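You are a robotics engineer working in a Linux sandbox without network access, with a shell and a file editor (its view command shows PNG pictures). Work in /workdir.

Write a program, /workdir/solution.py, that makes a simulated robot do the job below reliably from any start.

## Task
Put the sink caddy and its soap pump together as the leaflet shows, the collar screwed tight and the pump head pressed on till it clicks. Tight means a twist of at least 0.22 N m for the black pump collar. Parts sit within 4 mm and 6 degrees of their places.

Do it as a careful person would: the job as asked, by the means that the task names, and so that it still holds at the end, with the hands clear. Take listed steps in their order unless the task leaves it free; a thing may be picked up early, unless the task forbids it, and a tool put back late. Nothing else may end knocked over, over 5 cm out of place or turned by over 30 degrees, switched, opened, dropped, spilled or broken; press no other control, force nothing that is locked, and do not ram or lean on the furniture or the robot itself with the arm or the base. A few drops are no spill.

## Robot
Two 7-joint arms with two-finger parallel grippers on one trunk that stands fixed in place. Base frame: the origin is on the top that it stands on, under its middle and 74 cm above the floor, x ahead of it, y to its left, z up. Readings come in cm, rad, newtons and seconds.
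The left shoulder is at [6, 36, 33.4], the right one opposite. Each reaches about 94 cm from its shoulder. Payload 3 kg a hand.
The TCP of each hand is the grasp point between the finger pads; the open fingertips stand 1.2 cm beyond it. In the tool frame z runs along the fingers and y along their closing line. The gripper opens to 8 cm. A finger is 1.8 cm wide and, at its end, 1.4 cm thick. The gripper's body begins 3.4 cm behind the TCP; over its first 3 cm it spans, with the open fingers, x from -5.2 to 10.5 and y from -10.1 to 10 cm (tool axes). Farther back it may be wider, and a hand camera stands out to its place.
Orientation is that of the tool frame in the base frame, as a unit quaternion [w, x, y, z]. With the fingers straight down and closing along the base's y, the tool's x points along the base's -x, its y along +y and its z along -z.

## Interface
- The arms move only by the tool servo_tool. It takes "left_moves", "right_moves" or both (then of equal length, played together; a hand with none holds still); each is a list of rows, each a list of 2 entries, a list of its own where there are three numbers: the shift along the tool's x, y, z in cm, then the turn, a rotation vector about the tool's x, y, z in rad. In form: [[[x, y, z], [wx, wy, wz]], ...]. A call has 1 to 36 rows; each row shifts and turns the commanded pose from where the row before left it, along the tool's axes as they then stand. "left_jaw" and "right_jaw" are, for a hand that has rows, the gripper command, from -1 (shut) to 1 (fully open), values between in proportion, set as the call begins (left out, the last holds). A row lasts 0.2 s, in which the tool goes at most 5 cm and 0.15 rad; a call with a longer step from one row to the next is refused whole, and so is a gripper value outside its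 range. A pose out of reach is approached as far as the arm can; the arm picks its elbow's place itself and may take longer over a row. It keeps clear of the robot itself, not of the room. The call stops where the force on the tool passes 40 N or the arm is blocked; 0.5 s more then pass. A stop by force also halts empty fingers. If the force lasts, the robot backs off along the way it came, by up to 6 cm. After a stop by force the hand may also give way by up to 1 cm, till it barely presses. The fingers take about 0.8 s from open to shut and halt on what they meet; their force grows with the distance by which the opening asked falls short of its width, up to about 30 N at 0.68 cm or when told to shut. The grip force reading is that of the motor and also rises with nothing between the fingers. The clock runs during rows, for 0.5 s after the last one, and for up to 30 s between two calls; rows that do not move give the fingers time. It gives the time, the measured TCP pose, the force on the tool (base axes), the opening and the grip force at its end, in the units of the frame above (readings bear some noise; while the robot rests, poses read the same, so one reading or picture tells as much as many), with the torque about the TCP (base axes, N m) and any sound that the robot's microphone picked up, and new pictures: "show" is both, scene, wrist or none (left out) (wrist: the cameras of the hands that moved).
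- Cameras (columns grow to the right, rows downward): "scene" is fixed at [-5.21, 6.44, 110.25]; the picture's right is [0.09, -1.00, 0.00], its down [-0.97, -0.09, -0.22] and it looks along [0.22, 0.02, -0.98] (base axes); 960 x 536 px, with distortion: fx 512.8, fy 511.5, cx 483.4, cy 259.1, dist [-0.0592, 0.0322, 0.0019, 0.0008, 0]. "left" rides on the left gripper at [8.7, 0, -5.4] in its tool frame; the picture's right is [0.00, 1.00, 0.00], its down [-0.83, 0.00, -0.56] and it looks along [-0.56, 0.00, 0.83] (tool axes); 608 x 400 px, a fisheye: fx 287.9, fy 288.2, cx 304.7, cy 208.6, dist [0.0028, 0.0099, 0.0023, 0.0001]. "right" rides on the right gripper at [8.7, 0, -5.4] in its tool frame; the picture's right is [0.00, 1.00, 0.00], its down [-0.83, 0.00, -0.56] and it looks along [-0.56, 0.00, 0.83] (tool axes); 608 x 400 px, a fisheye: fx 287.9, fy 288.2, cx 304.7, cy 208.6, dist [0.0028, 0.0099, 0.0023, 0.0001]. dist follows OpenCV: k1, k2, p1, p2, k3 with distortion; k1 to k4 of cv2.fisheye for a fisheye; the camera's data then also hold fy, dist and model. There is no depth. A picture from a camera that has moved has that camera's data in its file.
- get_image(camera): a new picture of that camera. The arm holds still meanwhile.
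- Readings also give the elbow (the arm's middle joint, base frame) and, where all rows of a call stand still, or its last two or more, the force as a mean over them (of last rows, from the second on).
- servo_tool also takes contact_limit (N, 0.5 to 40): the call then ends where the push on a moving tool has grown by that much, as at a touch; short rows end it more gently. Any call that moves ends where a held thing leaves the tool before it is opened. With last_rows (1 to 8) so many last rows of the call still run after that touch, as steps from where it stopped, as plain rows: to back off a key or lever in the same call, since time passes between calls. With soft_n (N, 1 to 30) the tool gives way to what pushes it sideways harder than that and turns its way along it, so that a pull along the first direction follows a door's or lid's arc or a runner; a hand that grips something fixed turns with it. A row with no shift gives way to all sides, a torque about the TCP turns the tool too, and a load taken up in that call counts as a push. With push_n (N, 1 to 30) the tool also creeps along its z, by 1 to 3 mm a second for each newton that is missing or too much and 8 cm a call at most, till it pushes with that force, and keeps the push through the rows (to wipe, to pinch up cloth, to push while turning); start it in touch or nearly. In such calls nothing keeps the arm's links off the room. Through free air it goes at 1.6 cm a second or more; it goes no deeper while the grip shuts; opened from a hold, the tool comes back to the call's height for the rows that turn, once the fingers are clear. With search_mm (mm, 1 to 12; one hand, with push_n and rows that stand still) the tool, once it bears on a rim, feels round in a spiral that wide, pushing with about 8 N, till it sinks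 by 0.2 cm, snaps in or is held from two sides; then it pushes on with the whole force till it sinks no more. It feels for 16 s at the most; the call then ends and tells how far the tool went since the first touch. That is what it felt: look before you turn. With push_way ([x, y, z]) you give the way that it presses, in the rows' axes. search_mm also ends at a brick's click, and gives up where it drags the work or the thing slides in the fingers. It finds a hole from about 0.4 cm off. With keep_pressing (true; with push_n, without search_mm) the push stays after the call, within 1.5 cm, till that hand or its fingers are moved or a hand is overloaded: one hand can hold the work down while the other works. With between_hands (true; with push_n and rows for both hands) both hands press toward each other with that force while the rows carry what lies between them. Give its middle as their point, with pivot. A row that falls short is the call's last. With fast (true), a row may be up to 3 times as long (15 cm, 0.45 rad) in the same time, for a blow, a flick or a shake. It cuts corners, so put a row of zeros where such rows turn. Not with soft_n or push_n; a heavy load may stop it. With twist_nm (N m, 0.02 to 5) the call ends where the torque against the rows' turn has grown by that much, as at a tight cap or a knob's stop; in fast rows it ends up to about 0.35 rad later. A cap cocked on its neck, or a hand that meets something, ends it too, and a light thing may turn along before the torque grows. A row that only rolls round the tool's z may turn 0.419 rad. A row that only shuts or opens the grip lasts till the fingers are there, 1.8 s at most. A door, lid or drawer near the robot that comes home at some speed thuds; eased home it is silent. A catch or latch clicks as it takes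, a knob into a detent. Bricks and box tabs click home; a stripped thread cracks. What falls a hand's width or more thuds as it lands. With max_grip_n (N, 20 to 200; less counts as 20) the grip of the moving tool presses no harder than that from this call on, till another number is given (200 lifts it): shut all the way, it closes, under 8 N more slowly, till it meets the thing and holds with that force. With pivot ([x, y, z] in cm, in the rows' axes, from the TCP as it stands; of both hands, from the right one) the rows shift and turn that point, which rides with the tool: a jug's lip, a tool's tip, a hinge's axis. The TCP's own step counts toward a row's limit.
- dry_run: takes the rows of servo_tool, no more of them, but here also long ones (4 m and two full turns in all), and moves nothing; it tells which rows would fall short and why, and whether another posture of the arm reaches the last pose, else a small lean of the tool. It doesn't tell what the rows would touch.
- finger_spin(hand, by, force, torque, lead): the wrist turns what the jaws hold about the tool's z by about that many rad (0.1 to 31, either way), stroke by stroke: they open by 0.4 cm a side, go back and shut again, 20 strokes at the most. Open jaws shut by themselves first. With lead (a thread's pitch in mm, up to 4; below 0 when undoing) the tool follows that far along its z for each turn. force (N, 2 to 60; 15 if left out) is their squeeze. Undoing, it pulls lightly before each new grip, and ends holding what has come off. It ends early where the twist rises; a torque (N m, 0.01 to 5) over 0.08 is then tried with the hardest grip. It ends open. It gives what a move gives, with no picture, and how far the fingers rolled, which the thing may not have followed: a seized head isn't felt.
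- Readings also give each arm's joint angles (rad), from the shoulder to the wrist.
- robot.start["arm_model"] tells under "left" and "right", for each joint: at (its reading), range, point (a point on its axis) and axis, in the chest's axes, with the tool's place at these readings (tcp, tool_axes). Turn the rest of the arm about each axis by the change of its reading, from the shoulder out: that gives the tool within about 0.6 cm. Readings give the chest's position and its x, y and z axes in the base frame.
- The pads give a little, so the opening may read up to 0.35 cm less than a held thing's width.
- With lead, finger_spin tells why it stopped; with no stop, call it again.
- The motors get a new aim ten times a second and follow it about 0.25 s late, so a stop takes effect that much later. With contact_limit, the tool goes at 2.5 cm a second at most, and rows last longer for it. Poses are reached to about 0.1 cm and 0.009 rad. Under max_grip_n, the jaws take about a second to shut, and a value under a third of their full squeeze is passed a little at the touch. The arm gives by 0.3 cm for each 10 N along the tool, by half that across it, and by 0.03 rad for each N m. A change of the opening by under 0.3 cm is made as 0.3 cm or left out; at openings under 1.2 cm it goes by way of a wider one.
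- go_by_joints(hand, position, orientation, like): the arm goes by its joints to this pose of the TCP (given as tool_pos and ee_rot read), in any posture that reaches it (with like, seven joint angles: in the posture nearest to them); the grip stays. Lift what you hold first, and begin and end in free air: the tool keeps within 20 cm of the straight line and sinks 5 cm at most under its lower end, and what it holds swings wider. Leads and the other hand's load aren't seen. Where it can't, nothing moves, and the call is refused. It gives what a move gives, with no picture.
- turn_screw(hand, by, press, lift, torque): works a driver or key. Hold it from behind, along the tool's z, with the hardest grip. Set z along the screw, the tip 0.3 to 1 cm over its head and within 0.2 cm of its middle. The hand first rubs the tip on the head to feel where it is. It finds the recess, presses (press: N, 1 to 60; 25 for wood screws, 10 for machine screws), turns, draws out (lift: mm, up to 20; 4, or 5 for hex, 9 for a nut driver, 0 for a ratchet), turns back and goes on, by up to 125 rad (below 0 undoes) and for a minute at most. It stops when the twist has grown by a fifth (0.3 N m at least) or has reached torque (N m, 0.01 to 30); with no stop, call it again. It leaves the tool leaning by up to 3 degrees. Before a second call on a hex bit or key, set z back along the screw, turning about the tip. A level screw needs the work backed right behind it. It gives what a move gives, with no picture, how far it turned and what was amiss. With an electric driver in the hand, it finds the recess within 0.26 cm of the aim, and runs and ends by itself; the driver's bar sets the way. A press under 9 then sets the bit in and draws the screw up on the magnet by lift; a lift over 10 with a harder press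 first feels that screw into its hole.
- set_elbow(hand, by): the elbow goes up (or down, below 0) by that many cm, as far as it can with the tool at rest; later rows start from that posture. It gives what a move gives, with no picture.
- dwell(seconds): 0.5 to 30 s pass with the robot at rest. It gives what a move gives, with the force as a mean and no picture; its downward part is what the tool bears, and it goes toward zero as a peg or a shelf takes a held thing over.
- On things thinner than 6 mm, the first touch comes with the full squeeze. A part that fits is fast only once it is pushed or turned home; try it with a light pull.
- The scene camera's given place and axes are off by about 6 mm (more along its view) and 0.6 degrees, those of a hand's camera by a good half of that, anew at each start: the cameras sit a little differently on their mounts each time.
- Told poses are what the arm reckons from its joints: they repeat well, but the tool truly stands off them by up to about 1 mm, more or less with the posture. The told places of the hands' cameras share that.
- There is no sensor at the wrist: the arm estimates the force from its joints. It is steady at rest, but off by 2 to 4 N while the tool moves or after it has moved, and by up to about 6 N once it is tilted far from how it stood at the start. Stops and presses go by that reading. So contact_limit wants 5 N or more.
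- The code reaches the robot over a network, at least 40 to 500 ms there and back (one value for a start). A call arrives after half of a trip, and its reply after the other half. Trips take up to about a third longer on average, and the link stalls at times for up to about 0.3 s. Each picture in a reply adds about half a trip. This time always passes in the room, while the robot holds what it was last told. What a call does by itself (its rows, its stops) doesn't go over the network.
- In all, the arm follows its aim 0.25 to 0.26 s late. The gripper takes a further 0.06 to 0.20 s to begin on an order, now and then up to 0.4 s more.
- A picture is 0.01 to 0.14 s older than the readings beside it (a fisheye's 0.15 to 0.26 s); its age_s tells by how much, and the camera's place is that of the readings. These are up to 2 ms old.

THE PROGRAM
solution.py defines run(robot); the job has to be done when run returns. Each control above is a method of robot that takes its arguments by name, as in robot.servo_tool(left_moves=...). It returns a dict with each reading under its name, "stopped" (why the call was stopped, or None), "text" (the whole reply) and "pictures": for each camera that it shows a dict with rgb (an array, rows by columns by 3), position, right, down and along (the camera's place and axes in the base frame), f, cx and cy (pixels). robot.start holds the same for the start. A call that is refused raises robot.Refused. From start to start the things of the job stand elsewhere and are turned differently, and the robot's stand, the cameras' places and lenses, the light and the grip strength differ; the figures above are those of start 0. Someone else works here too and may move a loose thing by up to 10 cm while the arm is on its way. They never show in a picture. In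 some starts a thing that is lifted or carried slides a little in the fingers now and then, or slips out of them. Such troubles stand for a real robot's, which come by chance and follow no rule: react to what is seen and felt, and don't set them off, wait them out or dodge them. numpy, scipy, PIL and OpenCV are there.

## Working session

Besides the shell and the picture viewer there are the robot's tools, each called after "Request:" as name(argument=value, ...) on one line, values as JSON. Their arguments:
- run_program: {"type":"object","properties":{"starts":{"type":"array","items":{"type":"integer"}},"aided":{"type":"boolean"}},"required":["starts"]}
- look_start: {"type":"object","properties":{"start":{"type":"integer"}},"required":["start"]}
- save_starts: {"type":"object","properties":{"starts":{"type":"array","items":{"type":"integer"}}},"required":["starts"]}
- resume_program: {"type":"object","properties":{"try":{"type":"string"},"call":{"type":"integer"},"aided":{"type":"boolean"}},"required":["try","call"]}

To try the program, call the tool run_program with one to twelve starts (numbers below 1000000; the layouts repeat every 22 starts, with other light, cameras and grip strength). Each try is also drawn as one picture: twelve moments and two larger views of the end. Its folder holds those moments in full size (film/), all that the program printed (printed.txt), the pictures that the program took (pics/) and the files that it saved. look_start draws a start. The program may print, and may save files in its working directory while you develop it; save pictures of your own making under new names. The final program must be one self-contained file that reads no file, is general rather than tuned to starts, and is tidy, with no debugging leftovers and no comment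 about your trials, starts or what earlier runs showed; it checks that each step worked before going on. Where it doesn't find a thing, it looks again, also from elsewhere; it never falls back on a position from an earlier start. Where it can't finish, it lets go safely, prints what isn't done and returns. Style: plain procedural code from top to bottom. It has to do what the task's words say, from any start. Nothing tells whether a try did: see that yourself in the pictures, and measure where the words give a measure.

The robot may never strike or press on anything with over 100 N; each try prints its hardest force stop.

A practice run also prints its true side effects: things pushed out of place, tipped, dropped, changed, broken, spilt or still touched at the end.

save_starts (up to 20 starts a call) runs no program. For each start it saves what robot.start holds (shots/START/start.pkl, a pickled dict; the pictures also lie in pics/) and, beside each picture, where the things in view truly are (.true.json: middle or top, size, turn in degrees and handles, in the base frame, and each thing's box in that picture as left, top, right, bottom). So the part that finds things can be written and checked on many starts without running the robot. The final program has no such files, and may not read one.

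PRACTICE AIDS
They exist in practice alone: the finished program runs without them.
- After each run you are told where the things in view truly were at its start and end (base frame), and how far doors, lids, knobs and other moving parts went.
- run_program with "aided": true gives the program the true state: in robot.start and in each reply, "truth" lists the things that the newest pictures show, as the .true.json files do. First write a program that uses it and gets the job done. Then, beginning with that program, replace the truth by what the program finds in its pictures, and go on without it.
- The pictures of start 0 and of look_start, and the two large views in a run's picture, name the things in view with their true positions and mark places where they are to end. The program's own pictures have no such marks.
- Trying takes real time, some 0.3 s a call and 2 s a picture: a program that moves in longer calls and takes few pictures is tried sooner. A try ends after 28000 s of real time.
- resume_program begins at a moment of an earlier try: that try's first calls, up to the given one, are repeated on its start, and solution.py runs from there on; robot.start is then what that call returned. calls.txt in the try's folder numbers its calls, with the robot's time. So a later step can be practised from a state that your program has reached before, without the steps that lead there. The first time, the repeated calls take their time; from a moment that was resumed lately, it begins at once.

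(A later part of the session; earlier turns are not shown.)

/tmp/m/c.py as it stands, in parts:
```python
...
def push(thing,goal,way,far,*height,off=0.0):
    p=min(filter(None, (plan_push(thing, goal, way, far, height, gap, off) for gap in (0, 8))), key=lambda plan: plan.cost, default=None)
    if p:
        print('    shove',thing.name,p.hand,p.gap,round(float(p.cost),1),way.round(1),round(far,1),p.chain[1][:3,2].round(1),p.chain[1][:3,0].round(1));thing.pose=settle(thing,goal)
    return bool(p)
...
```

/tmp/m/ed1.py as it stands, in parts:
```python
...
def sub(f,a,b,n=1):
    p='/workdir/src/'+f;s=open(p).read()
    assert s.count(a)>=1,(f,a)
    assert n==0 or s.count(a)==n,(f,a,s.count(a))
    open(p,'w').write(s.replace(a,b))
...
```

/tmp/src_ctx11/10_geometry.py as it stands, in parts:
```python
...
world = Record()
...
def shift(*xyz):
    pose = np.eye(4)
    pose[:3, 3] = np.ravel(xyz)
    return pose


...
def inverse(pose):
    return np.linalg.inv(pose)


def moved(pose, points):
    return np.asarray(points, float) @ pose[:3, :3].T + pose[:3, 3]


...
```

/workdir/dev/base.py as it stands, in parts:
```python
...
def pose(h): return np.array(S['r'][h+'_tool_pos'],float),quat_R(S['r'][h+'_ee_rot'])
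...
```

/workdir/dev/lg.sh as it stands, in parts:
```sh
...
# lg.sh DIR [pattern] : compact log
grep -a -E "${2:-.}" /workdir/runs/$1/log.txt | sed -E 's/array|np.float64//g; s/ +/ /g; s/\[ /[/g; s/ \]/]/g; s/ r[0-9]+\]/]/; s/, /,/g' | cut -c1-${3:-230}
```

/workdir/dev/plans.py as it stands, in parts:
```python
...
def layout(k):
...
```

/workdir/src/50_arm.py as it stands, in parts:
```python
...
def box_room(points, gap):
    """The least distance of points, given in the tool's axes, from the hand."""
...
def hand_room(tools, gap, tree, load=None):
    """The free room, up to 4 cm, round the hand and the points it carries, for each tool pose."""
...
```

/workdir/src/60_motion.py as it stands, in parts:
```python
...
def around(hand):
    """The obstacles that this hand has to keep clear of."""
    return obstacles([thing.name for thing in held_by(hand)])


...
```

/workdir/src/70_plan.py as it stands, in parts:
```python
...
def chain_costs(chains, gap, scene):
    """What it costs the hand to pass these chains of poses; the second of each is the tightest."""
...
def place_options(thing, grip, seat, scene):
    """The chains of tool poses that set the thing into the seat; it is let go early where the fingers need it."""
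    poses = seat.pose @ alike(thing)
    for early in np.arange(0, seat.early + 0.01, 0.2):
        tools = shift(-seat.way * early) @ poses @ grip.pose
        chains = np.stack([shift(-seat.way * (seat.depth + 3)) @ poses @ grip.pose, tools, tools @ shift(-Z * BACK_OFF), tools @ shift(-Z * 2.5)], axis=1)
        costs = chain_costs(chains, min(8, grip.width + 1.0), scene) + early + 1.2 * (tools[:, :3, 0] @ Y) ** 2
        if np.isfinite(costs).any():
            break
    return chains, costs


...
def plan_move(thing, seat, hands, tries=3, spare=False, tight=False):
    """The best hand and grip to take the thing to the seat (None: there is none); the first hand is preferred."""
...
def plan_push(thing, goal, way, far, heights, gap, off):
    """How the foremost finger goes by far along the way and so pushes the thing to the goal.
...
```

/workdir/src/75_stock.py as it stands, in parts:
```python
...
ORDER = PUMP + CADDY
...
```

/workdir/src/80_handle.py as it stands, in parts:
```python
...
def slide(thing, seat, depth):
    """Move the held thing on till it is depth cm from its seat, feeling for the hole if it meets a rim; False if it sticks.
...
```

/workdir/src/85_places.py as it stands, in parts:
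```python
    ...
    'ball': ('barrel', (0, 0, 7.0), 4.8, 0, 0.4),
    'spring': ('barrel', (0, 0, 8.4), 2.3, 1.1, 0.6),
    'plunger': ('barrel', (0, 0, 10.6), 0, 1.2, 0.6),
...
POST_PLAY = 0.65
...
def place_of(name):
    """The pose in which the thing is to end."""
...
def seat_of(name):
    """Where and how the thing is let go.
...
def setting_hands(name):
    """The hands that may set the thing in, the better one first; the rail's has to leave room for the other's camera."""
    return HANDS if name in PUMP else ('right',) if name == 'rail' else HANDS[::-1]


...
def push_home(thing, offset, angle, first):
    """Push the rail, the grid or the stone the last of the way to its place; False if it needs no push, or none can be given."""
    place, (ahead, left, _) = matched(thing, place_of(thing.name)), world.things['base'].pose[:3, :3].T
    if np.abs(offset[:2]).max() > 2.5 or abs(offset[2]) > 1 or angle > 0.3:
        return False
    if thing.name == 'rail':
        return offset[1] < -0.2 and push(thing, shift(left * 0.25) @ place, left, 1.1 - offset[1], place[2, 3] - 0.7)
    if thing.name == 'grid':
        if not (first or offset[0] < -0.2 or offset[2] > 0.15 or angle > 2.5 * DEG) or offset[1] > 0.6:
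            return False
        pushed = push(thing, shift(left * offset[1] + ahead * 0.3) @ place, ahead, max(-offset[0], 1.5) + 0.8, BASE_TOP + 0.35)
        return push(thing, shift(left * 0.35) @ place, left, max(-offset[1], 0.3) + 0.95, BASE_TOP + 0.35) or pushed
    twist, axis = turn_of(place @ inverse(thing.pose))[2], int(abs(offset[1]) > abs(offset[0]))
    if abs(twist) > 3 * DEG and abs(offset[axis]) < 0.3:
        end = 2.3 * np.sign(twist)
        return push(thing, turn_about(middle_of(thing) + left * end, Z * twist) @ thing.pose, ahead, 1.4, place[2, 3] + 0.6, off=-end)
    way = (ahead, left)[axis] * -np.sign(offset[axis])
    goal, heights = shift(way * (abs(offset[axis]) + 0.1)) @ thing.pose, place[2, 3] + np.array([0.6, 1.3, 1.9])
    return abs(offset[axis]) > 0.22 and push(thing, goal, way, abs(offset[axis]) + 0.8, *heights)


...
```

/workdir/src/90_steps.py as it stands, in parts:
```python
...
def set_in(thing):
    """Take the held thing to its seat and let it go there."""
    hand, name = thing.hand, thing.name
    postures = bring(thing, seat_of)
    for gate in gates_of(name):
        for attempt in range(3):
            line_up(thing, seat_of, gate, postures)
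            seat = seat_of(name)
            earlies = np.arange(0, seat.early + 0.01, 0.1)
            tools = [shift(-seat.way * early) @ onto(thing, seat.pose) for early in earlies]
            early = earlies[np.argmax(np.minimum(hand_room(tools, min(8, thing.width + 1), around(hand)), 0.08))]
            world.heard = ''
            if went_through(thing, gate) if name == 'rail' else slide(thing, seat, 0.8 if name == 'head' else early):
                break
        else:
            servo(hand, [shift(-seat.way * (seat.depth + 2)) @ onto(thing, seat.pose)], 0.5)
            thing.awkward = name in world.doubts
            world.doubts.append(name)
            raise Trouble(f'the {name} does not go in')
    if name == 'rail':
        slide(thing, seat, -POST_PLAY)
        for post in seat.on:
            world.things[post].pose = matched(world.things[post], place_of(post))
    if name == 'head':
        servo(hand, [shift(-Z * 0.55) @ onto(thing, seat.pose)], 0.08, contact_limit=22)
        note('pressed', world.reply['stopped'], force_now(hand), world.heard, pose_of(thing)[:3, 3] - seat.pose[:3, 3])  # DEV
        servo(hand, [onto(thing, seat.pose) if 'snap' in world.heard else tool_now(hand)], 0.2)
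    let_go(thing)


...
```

```bash
cd /workdir; awk '/MARK spring/,/MARK plunger/' runs/025_start129/log.txt | sed -E 's/lean\[([^]]*)\]/L[\1]/g; s/\[([0-9]+) t([0-9]+) r[0-9]+\]/\1/; s/np.float64//g; s/array//g' | grep -vE "watch|base \[" | cut -c1-330 | head -32; ls runs/025_start129 | grep -E "^f0(1[5-9]|2[0-3])" | tr '\n' ' '
```

```text
162 === MARK spring
162 plan spring ('right', (7.5), ([0.96, 0.  , 1.44]), ([-0.97,  0.  , -0.26]), ([ 1.1 ,  0.75,  0.18,  1.64,  0.17,  0.85, -1.99]))
168 confirm spring [21.64 28.8   0.69] s0.64 L[57.28 -1.4 ] 0.61 0.56 [0.   0.63 0.54] TRUE spring=[21.7, 28.8, 0.7] y88.0 t90
170 confirm spring [21.62 28.8   0.7 ] s0.61 L[57.27 -1.79] 0.58 0.56 [0.   0.62 0.52] TRUE spring=[21.7, 28.8, 0.7] y88.0 t90
172 gripped spring 1.33 1.45 [-3.6  2.3  0.8]
174 in hand spring 0.56 ((0.56), ([-0.01,  0.01, -0.07]), -1)
179 in hand spring 0.76 ((0.76), ([-0.05,  0.04, -0.08]), -1) ((0.56), ([-0.19,  0.03, -0.05]), 1) ((0.43), ([-0.26,  0.02,  0.1 ]), 6)
184 in hand spring 0.61 ((0.47), ([-0.06,  0.04, -0.09]), -1) ((0.45), ([ 0.06,  0.01, -0.24]), 1) ((0.46), ([ 0.03,  0.03, -0.35]), -9)
184 both spring [32.88 20.73 15.59] s0.64 L[0.13 0.44] bottle [32.84 20.69  6.42] s0.52 L[-0.05 -0.  ] barrel [32.84 20.71  7.52] s0.43 L[-0.02  0.09] TRUE spring=[32.9, 20.7, 15.6] y144.0 t180 bottle=[32.7, 20.6, 6.4] y90.0 t0 barrel=[32.7, 20.6, 7.5] y-102.0 t0
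184 miss spring [-0.04 -0.01 -0.58]
186 slid spring stopped in row 9 (right hand): the force on the tool changed by as much as was asked; the commanded pose now lies on the row's line, as far along as the tool got short 0.77 [-6.4  4.3  0.6] [-0.04  0.05  0.77]
187 searched None short 0.76 [-7.8  7.2  7.6] [-0.   -0.18  0.76] right joints allow a turn about the tool's z of: [1.396, -4.189] | the right tool went since the first touch: [-0.01, -0.25, 0.01]
188 glide missed right None [0.32 0.11 0.05] [ 0. -0.  0.] [0.73 0.61 0.1  1.93 1.43 1.29 0.62] right joints allow a turn about the tool's z of: [1.396, -4.189]
191 in hand spring 0.64 ((0.5), ([-0.07,  0.04, -0.08]), -1) ((0.42), ([ 0.01,  0.03, -0.2 ]), 1)
191 both spring [32.88 20.68 15.6 ] s0.67 L[-0.09  0.17] bottle [32.84 20.56  6.42] s0.53 L[-0.05 -0.01] barrel [32.84 20.57  7.52] s0.50 L[-0.02  0.09] TRUE spring=[32.9, 20.6, 15.6] y143.0 t180 bottle=[32.7, 20.6, 6.4] y90.0 t0 barrel=[32.7, 20.6, 7.5] y-99.0 t0
191 miss spring [-0.05 -0.1  -0.59]
193 slid spring stopped in row 9 (right hand): the force on the tool changed by as much as was asked; the commanded pose now lies on the row's line, as far along as the tool got short 0.77 [-4.1  5.1  2.2] [-0.02  0.06  0.77]
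194 searched None short 0.77 [-5.8  6.4  5.9] [-0.05 -0.08  0.77] right joints allow a turn about the tool's z of: [1.396, -4.189] | the right tool went since the first touch: [-0.04, -0.17, 0.02]
195 glide missed right None [ 0.36  0.14 -0.01] [ 0.    0.01 -0.  ] [0.71 0.61 0.13 1.94 1.42 1.27 0.63] right joints allow a turn about the tool's z of: [1.396, -4.189]
198 in hand spring 0.62 ((0.51), ([-0.06,  0.04, -0.08]), -1) ((0.46), ([-0.13, -0.01, -0.28]), -5) ((0.42), ([-0.06, -0.02, -0.35]), -7)
198 both spring [32.88 20.65 15.61] s0.63 L[-0.22  0.42] bottle [32.83 20.5   6.42] s0.54 L[-0.04 -0.01] barrel [32.83 20.51  7.52] s0.49 L[-0.02  0.08] TRUE spring=[32.9, 20.6, 15.6] y143.0 t180 bottle=[32.6, 20.6, 6.4] y90.0 t0 barrel=[32.7, 20.6, 7.5] y-94.0 t0
198 miss spring [-0.05 -0.13 -0.6 ]
201 in hand spring 0.61 ((0.48), ([-0.03,  0.04, -0.05]), 2) ((0.44), ([ 0.05,  0.02, -0.27]), -1) ((0.41), ([ 0.01,  0.03, -0.35]), -9)
201 both spring [32.92 20.57 15.08] s0.61 L[ 1.72 -2.  ] bottle [32.84 20.5   6.42] s0.53 L[-0.04 -0.02] barrel [32.85 20.51  7.52] s0.46 L[-0.01  0.08] TRUE spring=[32.9, 20.5, 15.0] y143.0 t180 bottle=[32.6, 20.6, 6.4] y90.0 t0 barrel=[32.7, 20.6, 7.5] y-94.0 t0
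201 miss spring [-0.05 -0.09 -0.06]
203 slid spring stopped in row 7 (right hand): the force on the tool changed by as much as was asked; the commanded pose now lies on the row's line, as far along as the tool got short 1.13 [-3.9  5.   0.6] [0.09 0.04 1.13]
204 searched None short 0.75 [-3.2  6.7  7.8] [-0.14  0.41  0.75] right joints allow a turn about the tool's z of: [1.396, -4.189] | the right tool went since the first touch: [-0.23, 0.35, -0.34]
205 TROUBLE spring the spring does not go in 
208 in hand spring 0.68 ((0.68), ([-0.05,  0.04, -0.07]), 0) ((0.64), ([-0.4 ,  0.04,  0.14]), 0) ((0.38), ([-0.36, -0.  , -0.14]), -7)
210 in hand spring 0.66 ((0.66), ([-0.07,  0.05, -0.07]), 0) ((0.55), ([-0.2 ,  0.04, -0.05]), 1) ((0.4), ([-0.25,  0.02,  0.11]), 7)
214 in hand spring 0.57 ((0.45), ([-0.09,  0.05, -0.06]), -1) ((0.47), ([ 0.04,  0.03, -0.27]), -1) ((0.44), ([-0.  ,  0.03, -0.36]), -10)
214 both spring [33.02 20.4  15.78] s0.57 L[-1.52  1.57] bottle [32.92 20.45  6.42] s0.57 L[-0.04 -0.02] barrel [32.93 20.47  7.52] s0.49 L[-0.01  0.08] TRUE spring=[32.8, 20.5, 15.6] y145.0 t179 bottle=[32.7, 20.7, 6.4] y90.0 t0 barrel=[32.7, 20.7, 7.5] y-90.0 t0
f0155_both.jpg f0162_bore.jpg f0168_confirm.jpg f0170_confirm.jpg f0184_both.jpg f0191_both.jpg f0198_both.jpg f0201_both.jpg f0214_both.jpg f0217_both.jpg f0224_both.jpg f0227_both.jpg f0230_both.jpg f0236_both.jpg 
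```

```bash
cd /workdir; python - <<'EOF'
import cv2,numpy as np
d='runs/025_start129/'
im=np.vstack([cv2.imread(d+f) for f in ('f0184_both.jpg','f0201_both.jpg')]);cv2.imwrite('/tmp/a.png',im)
EOF
grep -hE "slid spring|both spring" runs/025_start1*/log.txt | sed -E 's/lean\[([^]]*)\]/L[\1]/g; s/stopped in row.*got//; s/bottle \[[^]]*\] s[0-9.]+ L\[[^]]*\]//; s/bottle=[^t]*t0//' | cut -c1-230 | grep -A1 -E "both" | tail -42 | head -24
```

```text
[145 t299 r733] both spring [32.71 20.66 15.53] s0.55 L[0.44 0.01]  barrel [32.86 20.66  7.42] s0.58 L[-0.1  -0.04] TRUE spring=[32.6, 20.7, 15.6] y-10.0 t1  barrel=[32.7, 20.6, 7.5] y-150.0 t0
[148 t301 r740] both spring [32.84 20.64 14.92] s0.54 L[ 0.   -0.45]  barrel [32.85 20.66  7.43] s0.59 L[-0.08 -0.07] TRUE spring=[32.7, 20.6, 15.0] y-10.0 t1  barrel=[32.7, 20.6, 7.5] y-150.0 t0
[150 t306 r748] slid spring None short 0.07 [-1.1 -0.8  4.5] [ 0.06 -0.05  0.07]
[130 t247 r682] both spring [32.58 10.63 15.66] s0.75 L[-0.01 -0.09]  barrel [32.55 10.63  7.57] s0.60 L[-0.03 -0.15] TRUE spring=[32.7, 10.7, 15.7] y-154.0 t1  barrel=[32.6, 10.6, 7.5] y-105.0 t0
[132 t253 r690] slid spring None short -0.02 [ 0.1  1.4 -0.6] [ 0.04 -0.02 -0.02]
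[137 t228 r664] both spring [32.53  5.53 15.74] s0.57 L[0.67 0.17]  barrel [32.53  5.58  7.51] s0.58 L[-0.02  0.06] TRUE spring=[32.6, 5.5, 15.7] y128.0 t1  barrel=[32.5, 5.6, 7.5] y-105.0 t0
[139 t233 r672] slid spring None short 0.0 [ 1.1  1.  -1.6] [-0.02  0.05  0.  ]
[194 t396 r920] both spring [32.58 10.5  15.67] s0.64 L[ 1.68 -0.16]  barrel [32.69 10.58  7.49] s0.51 L[ 0.08 -0.14] TRUE spring=[32.4, 10.5, 15.7] y-136.0 t2  barrel=[32.6, 10.6, 7.5] y-88.0 t0
[197 t398 r926] both spring [32.64 10.6  15.01] s0.59 L[ 0.35 -0.1 ]  barrel [32.73 10.58  7.5 ] s0.52 L[ 0.1  -0.12] TRUE spring=[32.5, 10.6, 15.0] y-136.0 t3  barrel=[32.6, 10.6, 7.5] y-88.0 t0
[199 t403 r932] slid spring None short 0.0 [0.5 0.2 0.6] [-0.02 -0.05  0.  ]
[211 t500 r1008] both spring [32.74 20.59 15.66] s0.65 L[-0.03 -0.1 ]  barrel [32.69 20.58  7.55] s0.53 L[ 0.01 -0.2 ] TRUE spring=[33.0, 20.6, 15.6] y-145.0 t1  barrel=[32.7, 20.6, 7.5] y-60.0 t0
[213 t506 r1015] slid spring None short 0.02 [-0.3  1.4  2.6] [-0.06  0.03  0.02]
[143 t281 r720] both spring [32.71 10.64 15.6 ] s0.60 L[0.39 0.03]  barrel [32.7  10.6   7.52] s0.51 L[-0.02 -0.09] TRUE spring=[32.6, 10.6, 15.7] y-92.0 t1  barrel=[32.6, 10.6, 7.5] y-105.0 t0
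[145 t287 r727] slid spring None short 0.0 [ 0.2 -0.4  0. ] [ 0.08 -0.02  0.  ]
[184 t370 r874] both spring [32.88 20.73 15.59] s0.64 L[0.13 0.44]  barrel [32.84 20.71  7.52] s0.43 L[-0.02  0.09] TRUE spring=[32.9, 20.7, 15.6] y144.0 t180  barrel=[32.7, 20.6, 7.5] y-102.0 t0
[186 t375 r881] slid spring  short 0.77 [-6.4  4.3  0.6] [-0.04  0.05  0.77]
[191 t395 r947] both spring [32.88 20.68 15.6 ] s0.67 L[-0.09  0.17]  barrel [32.84 20.57  7.52] s0.50 L[-0.02  0.09] TRUE spring=[32.9, 20.6, 15.6] y143.0 t180  barrel=[32.7, 20.6, 7.5] y-99.0 t0
[193 t400 r954] slid spring  short 0.77 [-4.1  5.1  2.2] [-0.02  0.06  0.77]
[198 t420 r1008] both spring [32.88 20.65 15.61] s0.63 L[-0.22  0.42]  barrel [32.83 20.51  7.52] s0.49 L[-0.02  0.08] TRUE spring=[32.9, 20.6, 15.6] y143.0 t180  barrel=[32.7, 20.6, 7.5] y-94.0 t0
[201 t423 r1014] both spring [32.92 20.57 15.08] s0.61 L[ 1.72 -2.  ]  barrel [32.85 20.51  7.52] s0.46 L[-0.01  0.08] TRUE spring=[32.9, 20.5, 15.0] y143.0 t180  barrel=[32.7, 20.6, 7.5] y-94.0 t0
[203 t427 r1019] slid spring  short 1.13 [-3.9  5.   0.6] [0.09 0.04 1.13]
[214 t452 r1088] both spring [33.02 20.4  15.78] s0.57 L[-1.52  1.57]  barrel [32.93 20.47  7.52] s0.49 L[-0.01  0.08] TRUE spring=[32.8, 20.5, 15.6] y145.0 t179  barrel=[32.7, 20.7, 7.5] y-90.0 t0
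[217 t456 r1094] both spring [32.92 20.48 15.05] s0.55 L[ 0.61 -0.55]  barrel [32.96 20.41  7.52] s0.48 L[-0.01  0.07] TRUE spring=[32.8, 20.5, 14.9] y145.0 t179  barrel=[32.7, 20.7, 7.5] y-90.0 t0
[219 t459 r1099] slid spring  short 0.64 [-3.   4.7  2.9] [0.01 0.02 0.64]
```

View /tmp/a.png

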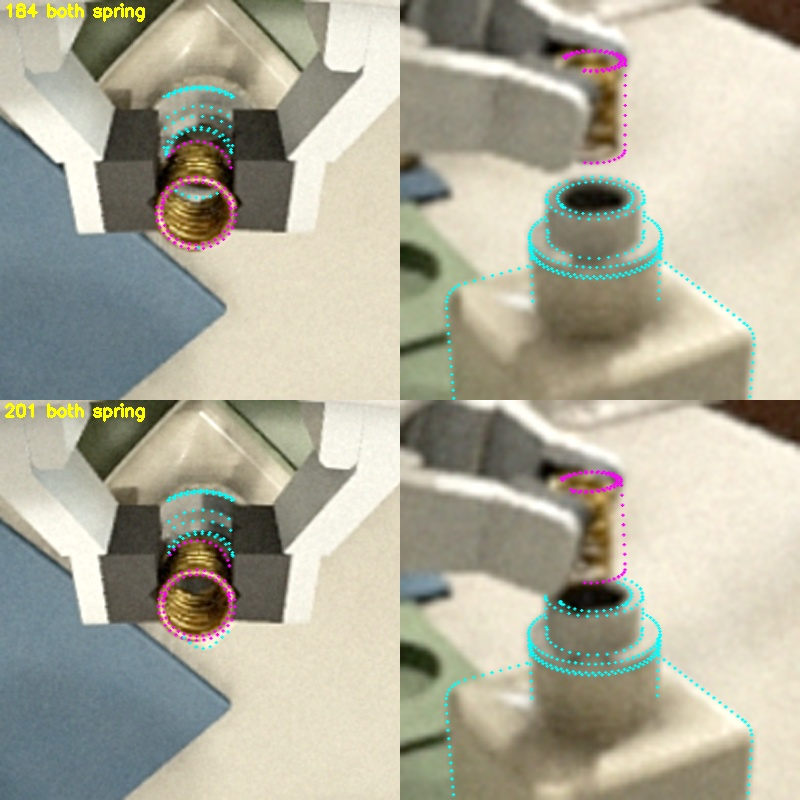

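```bash
cd /workdir; cat > /tmp/m/ed16.py <<'EOF'
exec(open('/tmp/m/ed1.py').read())
sub('70_plan.py',"""        costs = chain_costs(chains, min(8, grip.width + 1.0), scene) + early + 1.2 * (tools[:, :3, 0] @ Y) ** 2
""","""        costs = chain_costs(chains, min(8, grip.width + 1.0), scene) + 2 * early + 1.2 * (tools[:, :3, 0] @ Y) ** 2
        for k in np.flatnonzero(np.isfinite(costs)):
            costs[k] += np.inf if box_room(moved(inverse(tools[k]), scene.all.data), grip.width) < 0.03 else 0
""")
sub('90_steps.py',"""            early = earlies[np.argmax(np.minimum(hand_room(tools, min(8, thing.width + 1), around(hand)), 0.08))]
""","""            room = np.min([hand_room(tools, gap, around(hand)) for gap in (thing.width, min(8, thing.width + 1))], axis=0)
            early = earlies[np.argmax(np.minimum(room, 0.08))]
""")
sub('85_places.py',"'spring': ('barrel', (0, 0, 8.4), 2.3, 1.1, 0.6)","'spring': ('barrel', (0, 0, 8.4), 2.3, 1.1, 0.8)")
sub('90_steps.py',"""        slide(thing, seat, -POST_PLAY)
""","""        for depth in (-POST_PLAY, -0.15):
            slide(thing, seat, depth)
""")
sub('85_places.py',"""        return offset[1] < -0.2 and push(thing, shift(left * 0.25) @ place, left, 1.1 - offset[1], place[2, 3] - 0.7)
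""","""        way = left * -np.sign(offset[1])
        return not -0.2 < offset[1] < 0.27 and push(thing, shift(way * 0.2) @ place, way, 1.1 + abs(offset[1]), place[2, 3] - 0.7)
""")
EOF
python /tmp/m/ed16.py; cat > /tmp/m/p.py <<'EOF'
__name__='x'
exec(open('/workdir/dev/plans.py').read())
T=layout(19)
for n in ORDER:
    if n in('ball','spring','plunger','barrel','collar','cup','grid','stone','brush','head'):
        t0=time.time();p=plan_move(T[n],seat_of(n),setting_hands(n));print(n,p and (p.hand,round(float(p.cost),1),p.grip.pose[:3,3].round(2),p.grip.pose[:3,2].round(2),(p.place.chain[1]@inverse(p.grip.pose)-seat_of(n).pose)[2,3].round(2)),'%.1fs'%(time.time()-t0))
    T[n].pose=place_of(n);world.built.append(n)
    if n in('rail','brush'):
        left=np.array([0,1.,0]);pl=place_of('rail')
        for s in (1,-1): print('rail push',s,[(q and (q.hand,round(float(q.cost),1))) for q in (plan_push(T['rail'],shift(left*s*0.2)@pl,left*s,1.5,(pl[2,3]-0.7,),g,0) for g in (0,8))])
    if n=='stone':
        pl=place_of('stone')
        for way in (X,-X,Y,-Y): print('stone push',way,[(q and (q.hand,round(float(q.cost),1),q.chain[1][:3,2].round(1))) for q in (plan_push(T['stone'],pl,way*1.0,1.2,pl[2,3]+np.array([0.6,1.3,1.9]),g,0) for g in (0,8))])
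EOF
OPENBLAS_NUM_THREADS=1 python /tmp/m/p.py
```

```text
barrel ('left', 1.5, array([ 0.13,  0.  , 12.38]), array([-0.26,  0.  , -0.97]), np.float64(0.0)) 3.9s
ball ('left', 4.2, array([-0.55,  0.  ,  1.7 ]), array([ 0.,  0., -1.]), np.float64(0.02)) 2.0s
spring ('right', 8.3, array([-0.85, -0.07,  2.09]), array([ 1.  ,  0.08, -0.04]), np.float64(0.2)) 9.5s
plunger ('left', 1.2, array([0.13, 0.  , 4.18]), array([-0.26,  0.  , -0.97]), np.float64(-0.0)) 2.0s
collar ('left', 3.1, array([0.13, 0.  , 2.53]), array([-0.26,  0.  , -0.97]), np.float64(0.0)) 5.3s
head ('left', 10.0, array([-0.1 , -0.08,  1.78]), array([ 0.2 ,  0.16, -0.97]), np.float64(0.0)) 2.4s
rail push 1 [('right', 0.3), ('right', 0.4)]
rail push -1 [('left', 0.7), None]
grid ('right', 5.3, array([-0.  ,  1.67,  1.68]), array([ 0.  ,  0.26, -0.97]), np.float64(-0.0)) 1.9s
cup ('right', 2.1, array([-0.13,  0.  ,  3.88]), array([ 0.26,  0.  , -0.97]), np.float64(-0.0)) 2.1s
stone ('left', 7.3, array([-0.  , -0.22,  2.42]), array([ 0.  ,  0.26, -0.97]), np.float64(0.0)) 1.4s
stone push [1. 0. 0.] [('right', 2.8, array([ 0.5,  0. , -0.9])), ('right', 1.4, array([ 0.,  0., -1.]))]
stone push [-1. -0. -0.] [None, None]
stone push [0. 1. 0.] [('right', 2.0, array([ 0.6,  0. , -0.8])), ('right', 3.2, array([ 0.1, -0.1, -1. ]))]
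stone push [-0. -1. -0.] [None, None]
brush ('right', 1.5, array([0.25, 0.  , 6.83]), array([-0.5 ,  0.  , -0.87]), np.float64(-0.0)) 3.1s
rail push 1 [('right', 0.3), ('right', 0.4)]
rail push -1 [('left', 0.7), None]
```

```bash
cd /workdir; wc -l src/*; cat modes.json; ls runs | tail -5
```

```text
    77 src/10_geometry.py
    83 src/20_shapes.py
   106 src/22_models.py
   119 src/30_camera.py
   173 src/35_fit.py
   300 src/40_see.py
   215 src/50_arm.py
   241 src/60_motion.py
    93 src/65_watch.py
   209 src/70_plan.py
   177 src/75_stock.py
   266 src/80_handle.py
   195 src/85_places.py
   336 src/90_steps.py
  2590 total
{"max":6,"cap":1800}
025_start126
025_start127
025_start128
025_start129
025_start131
```

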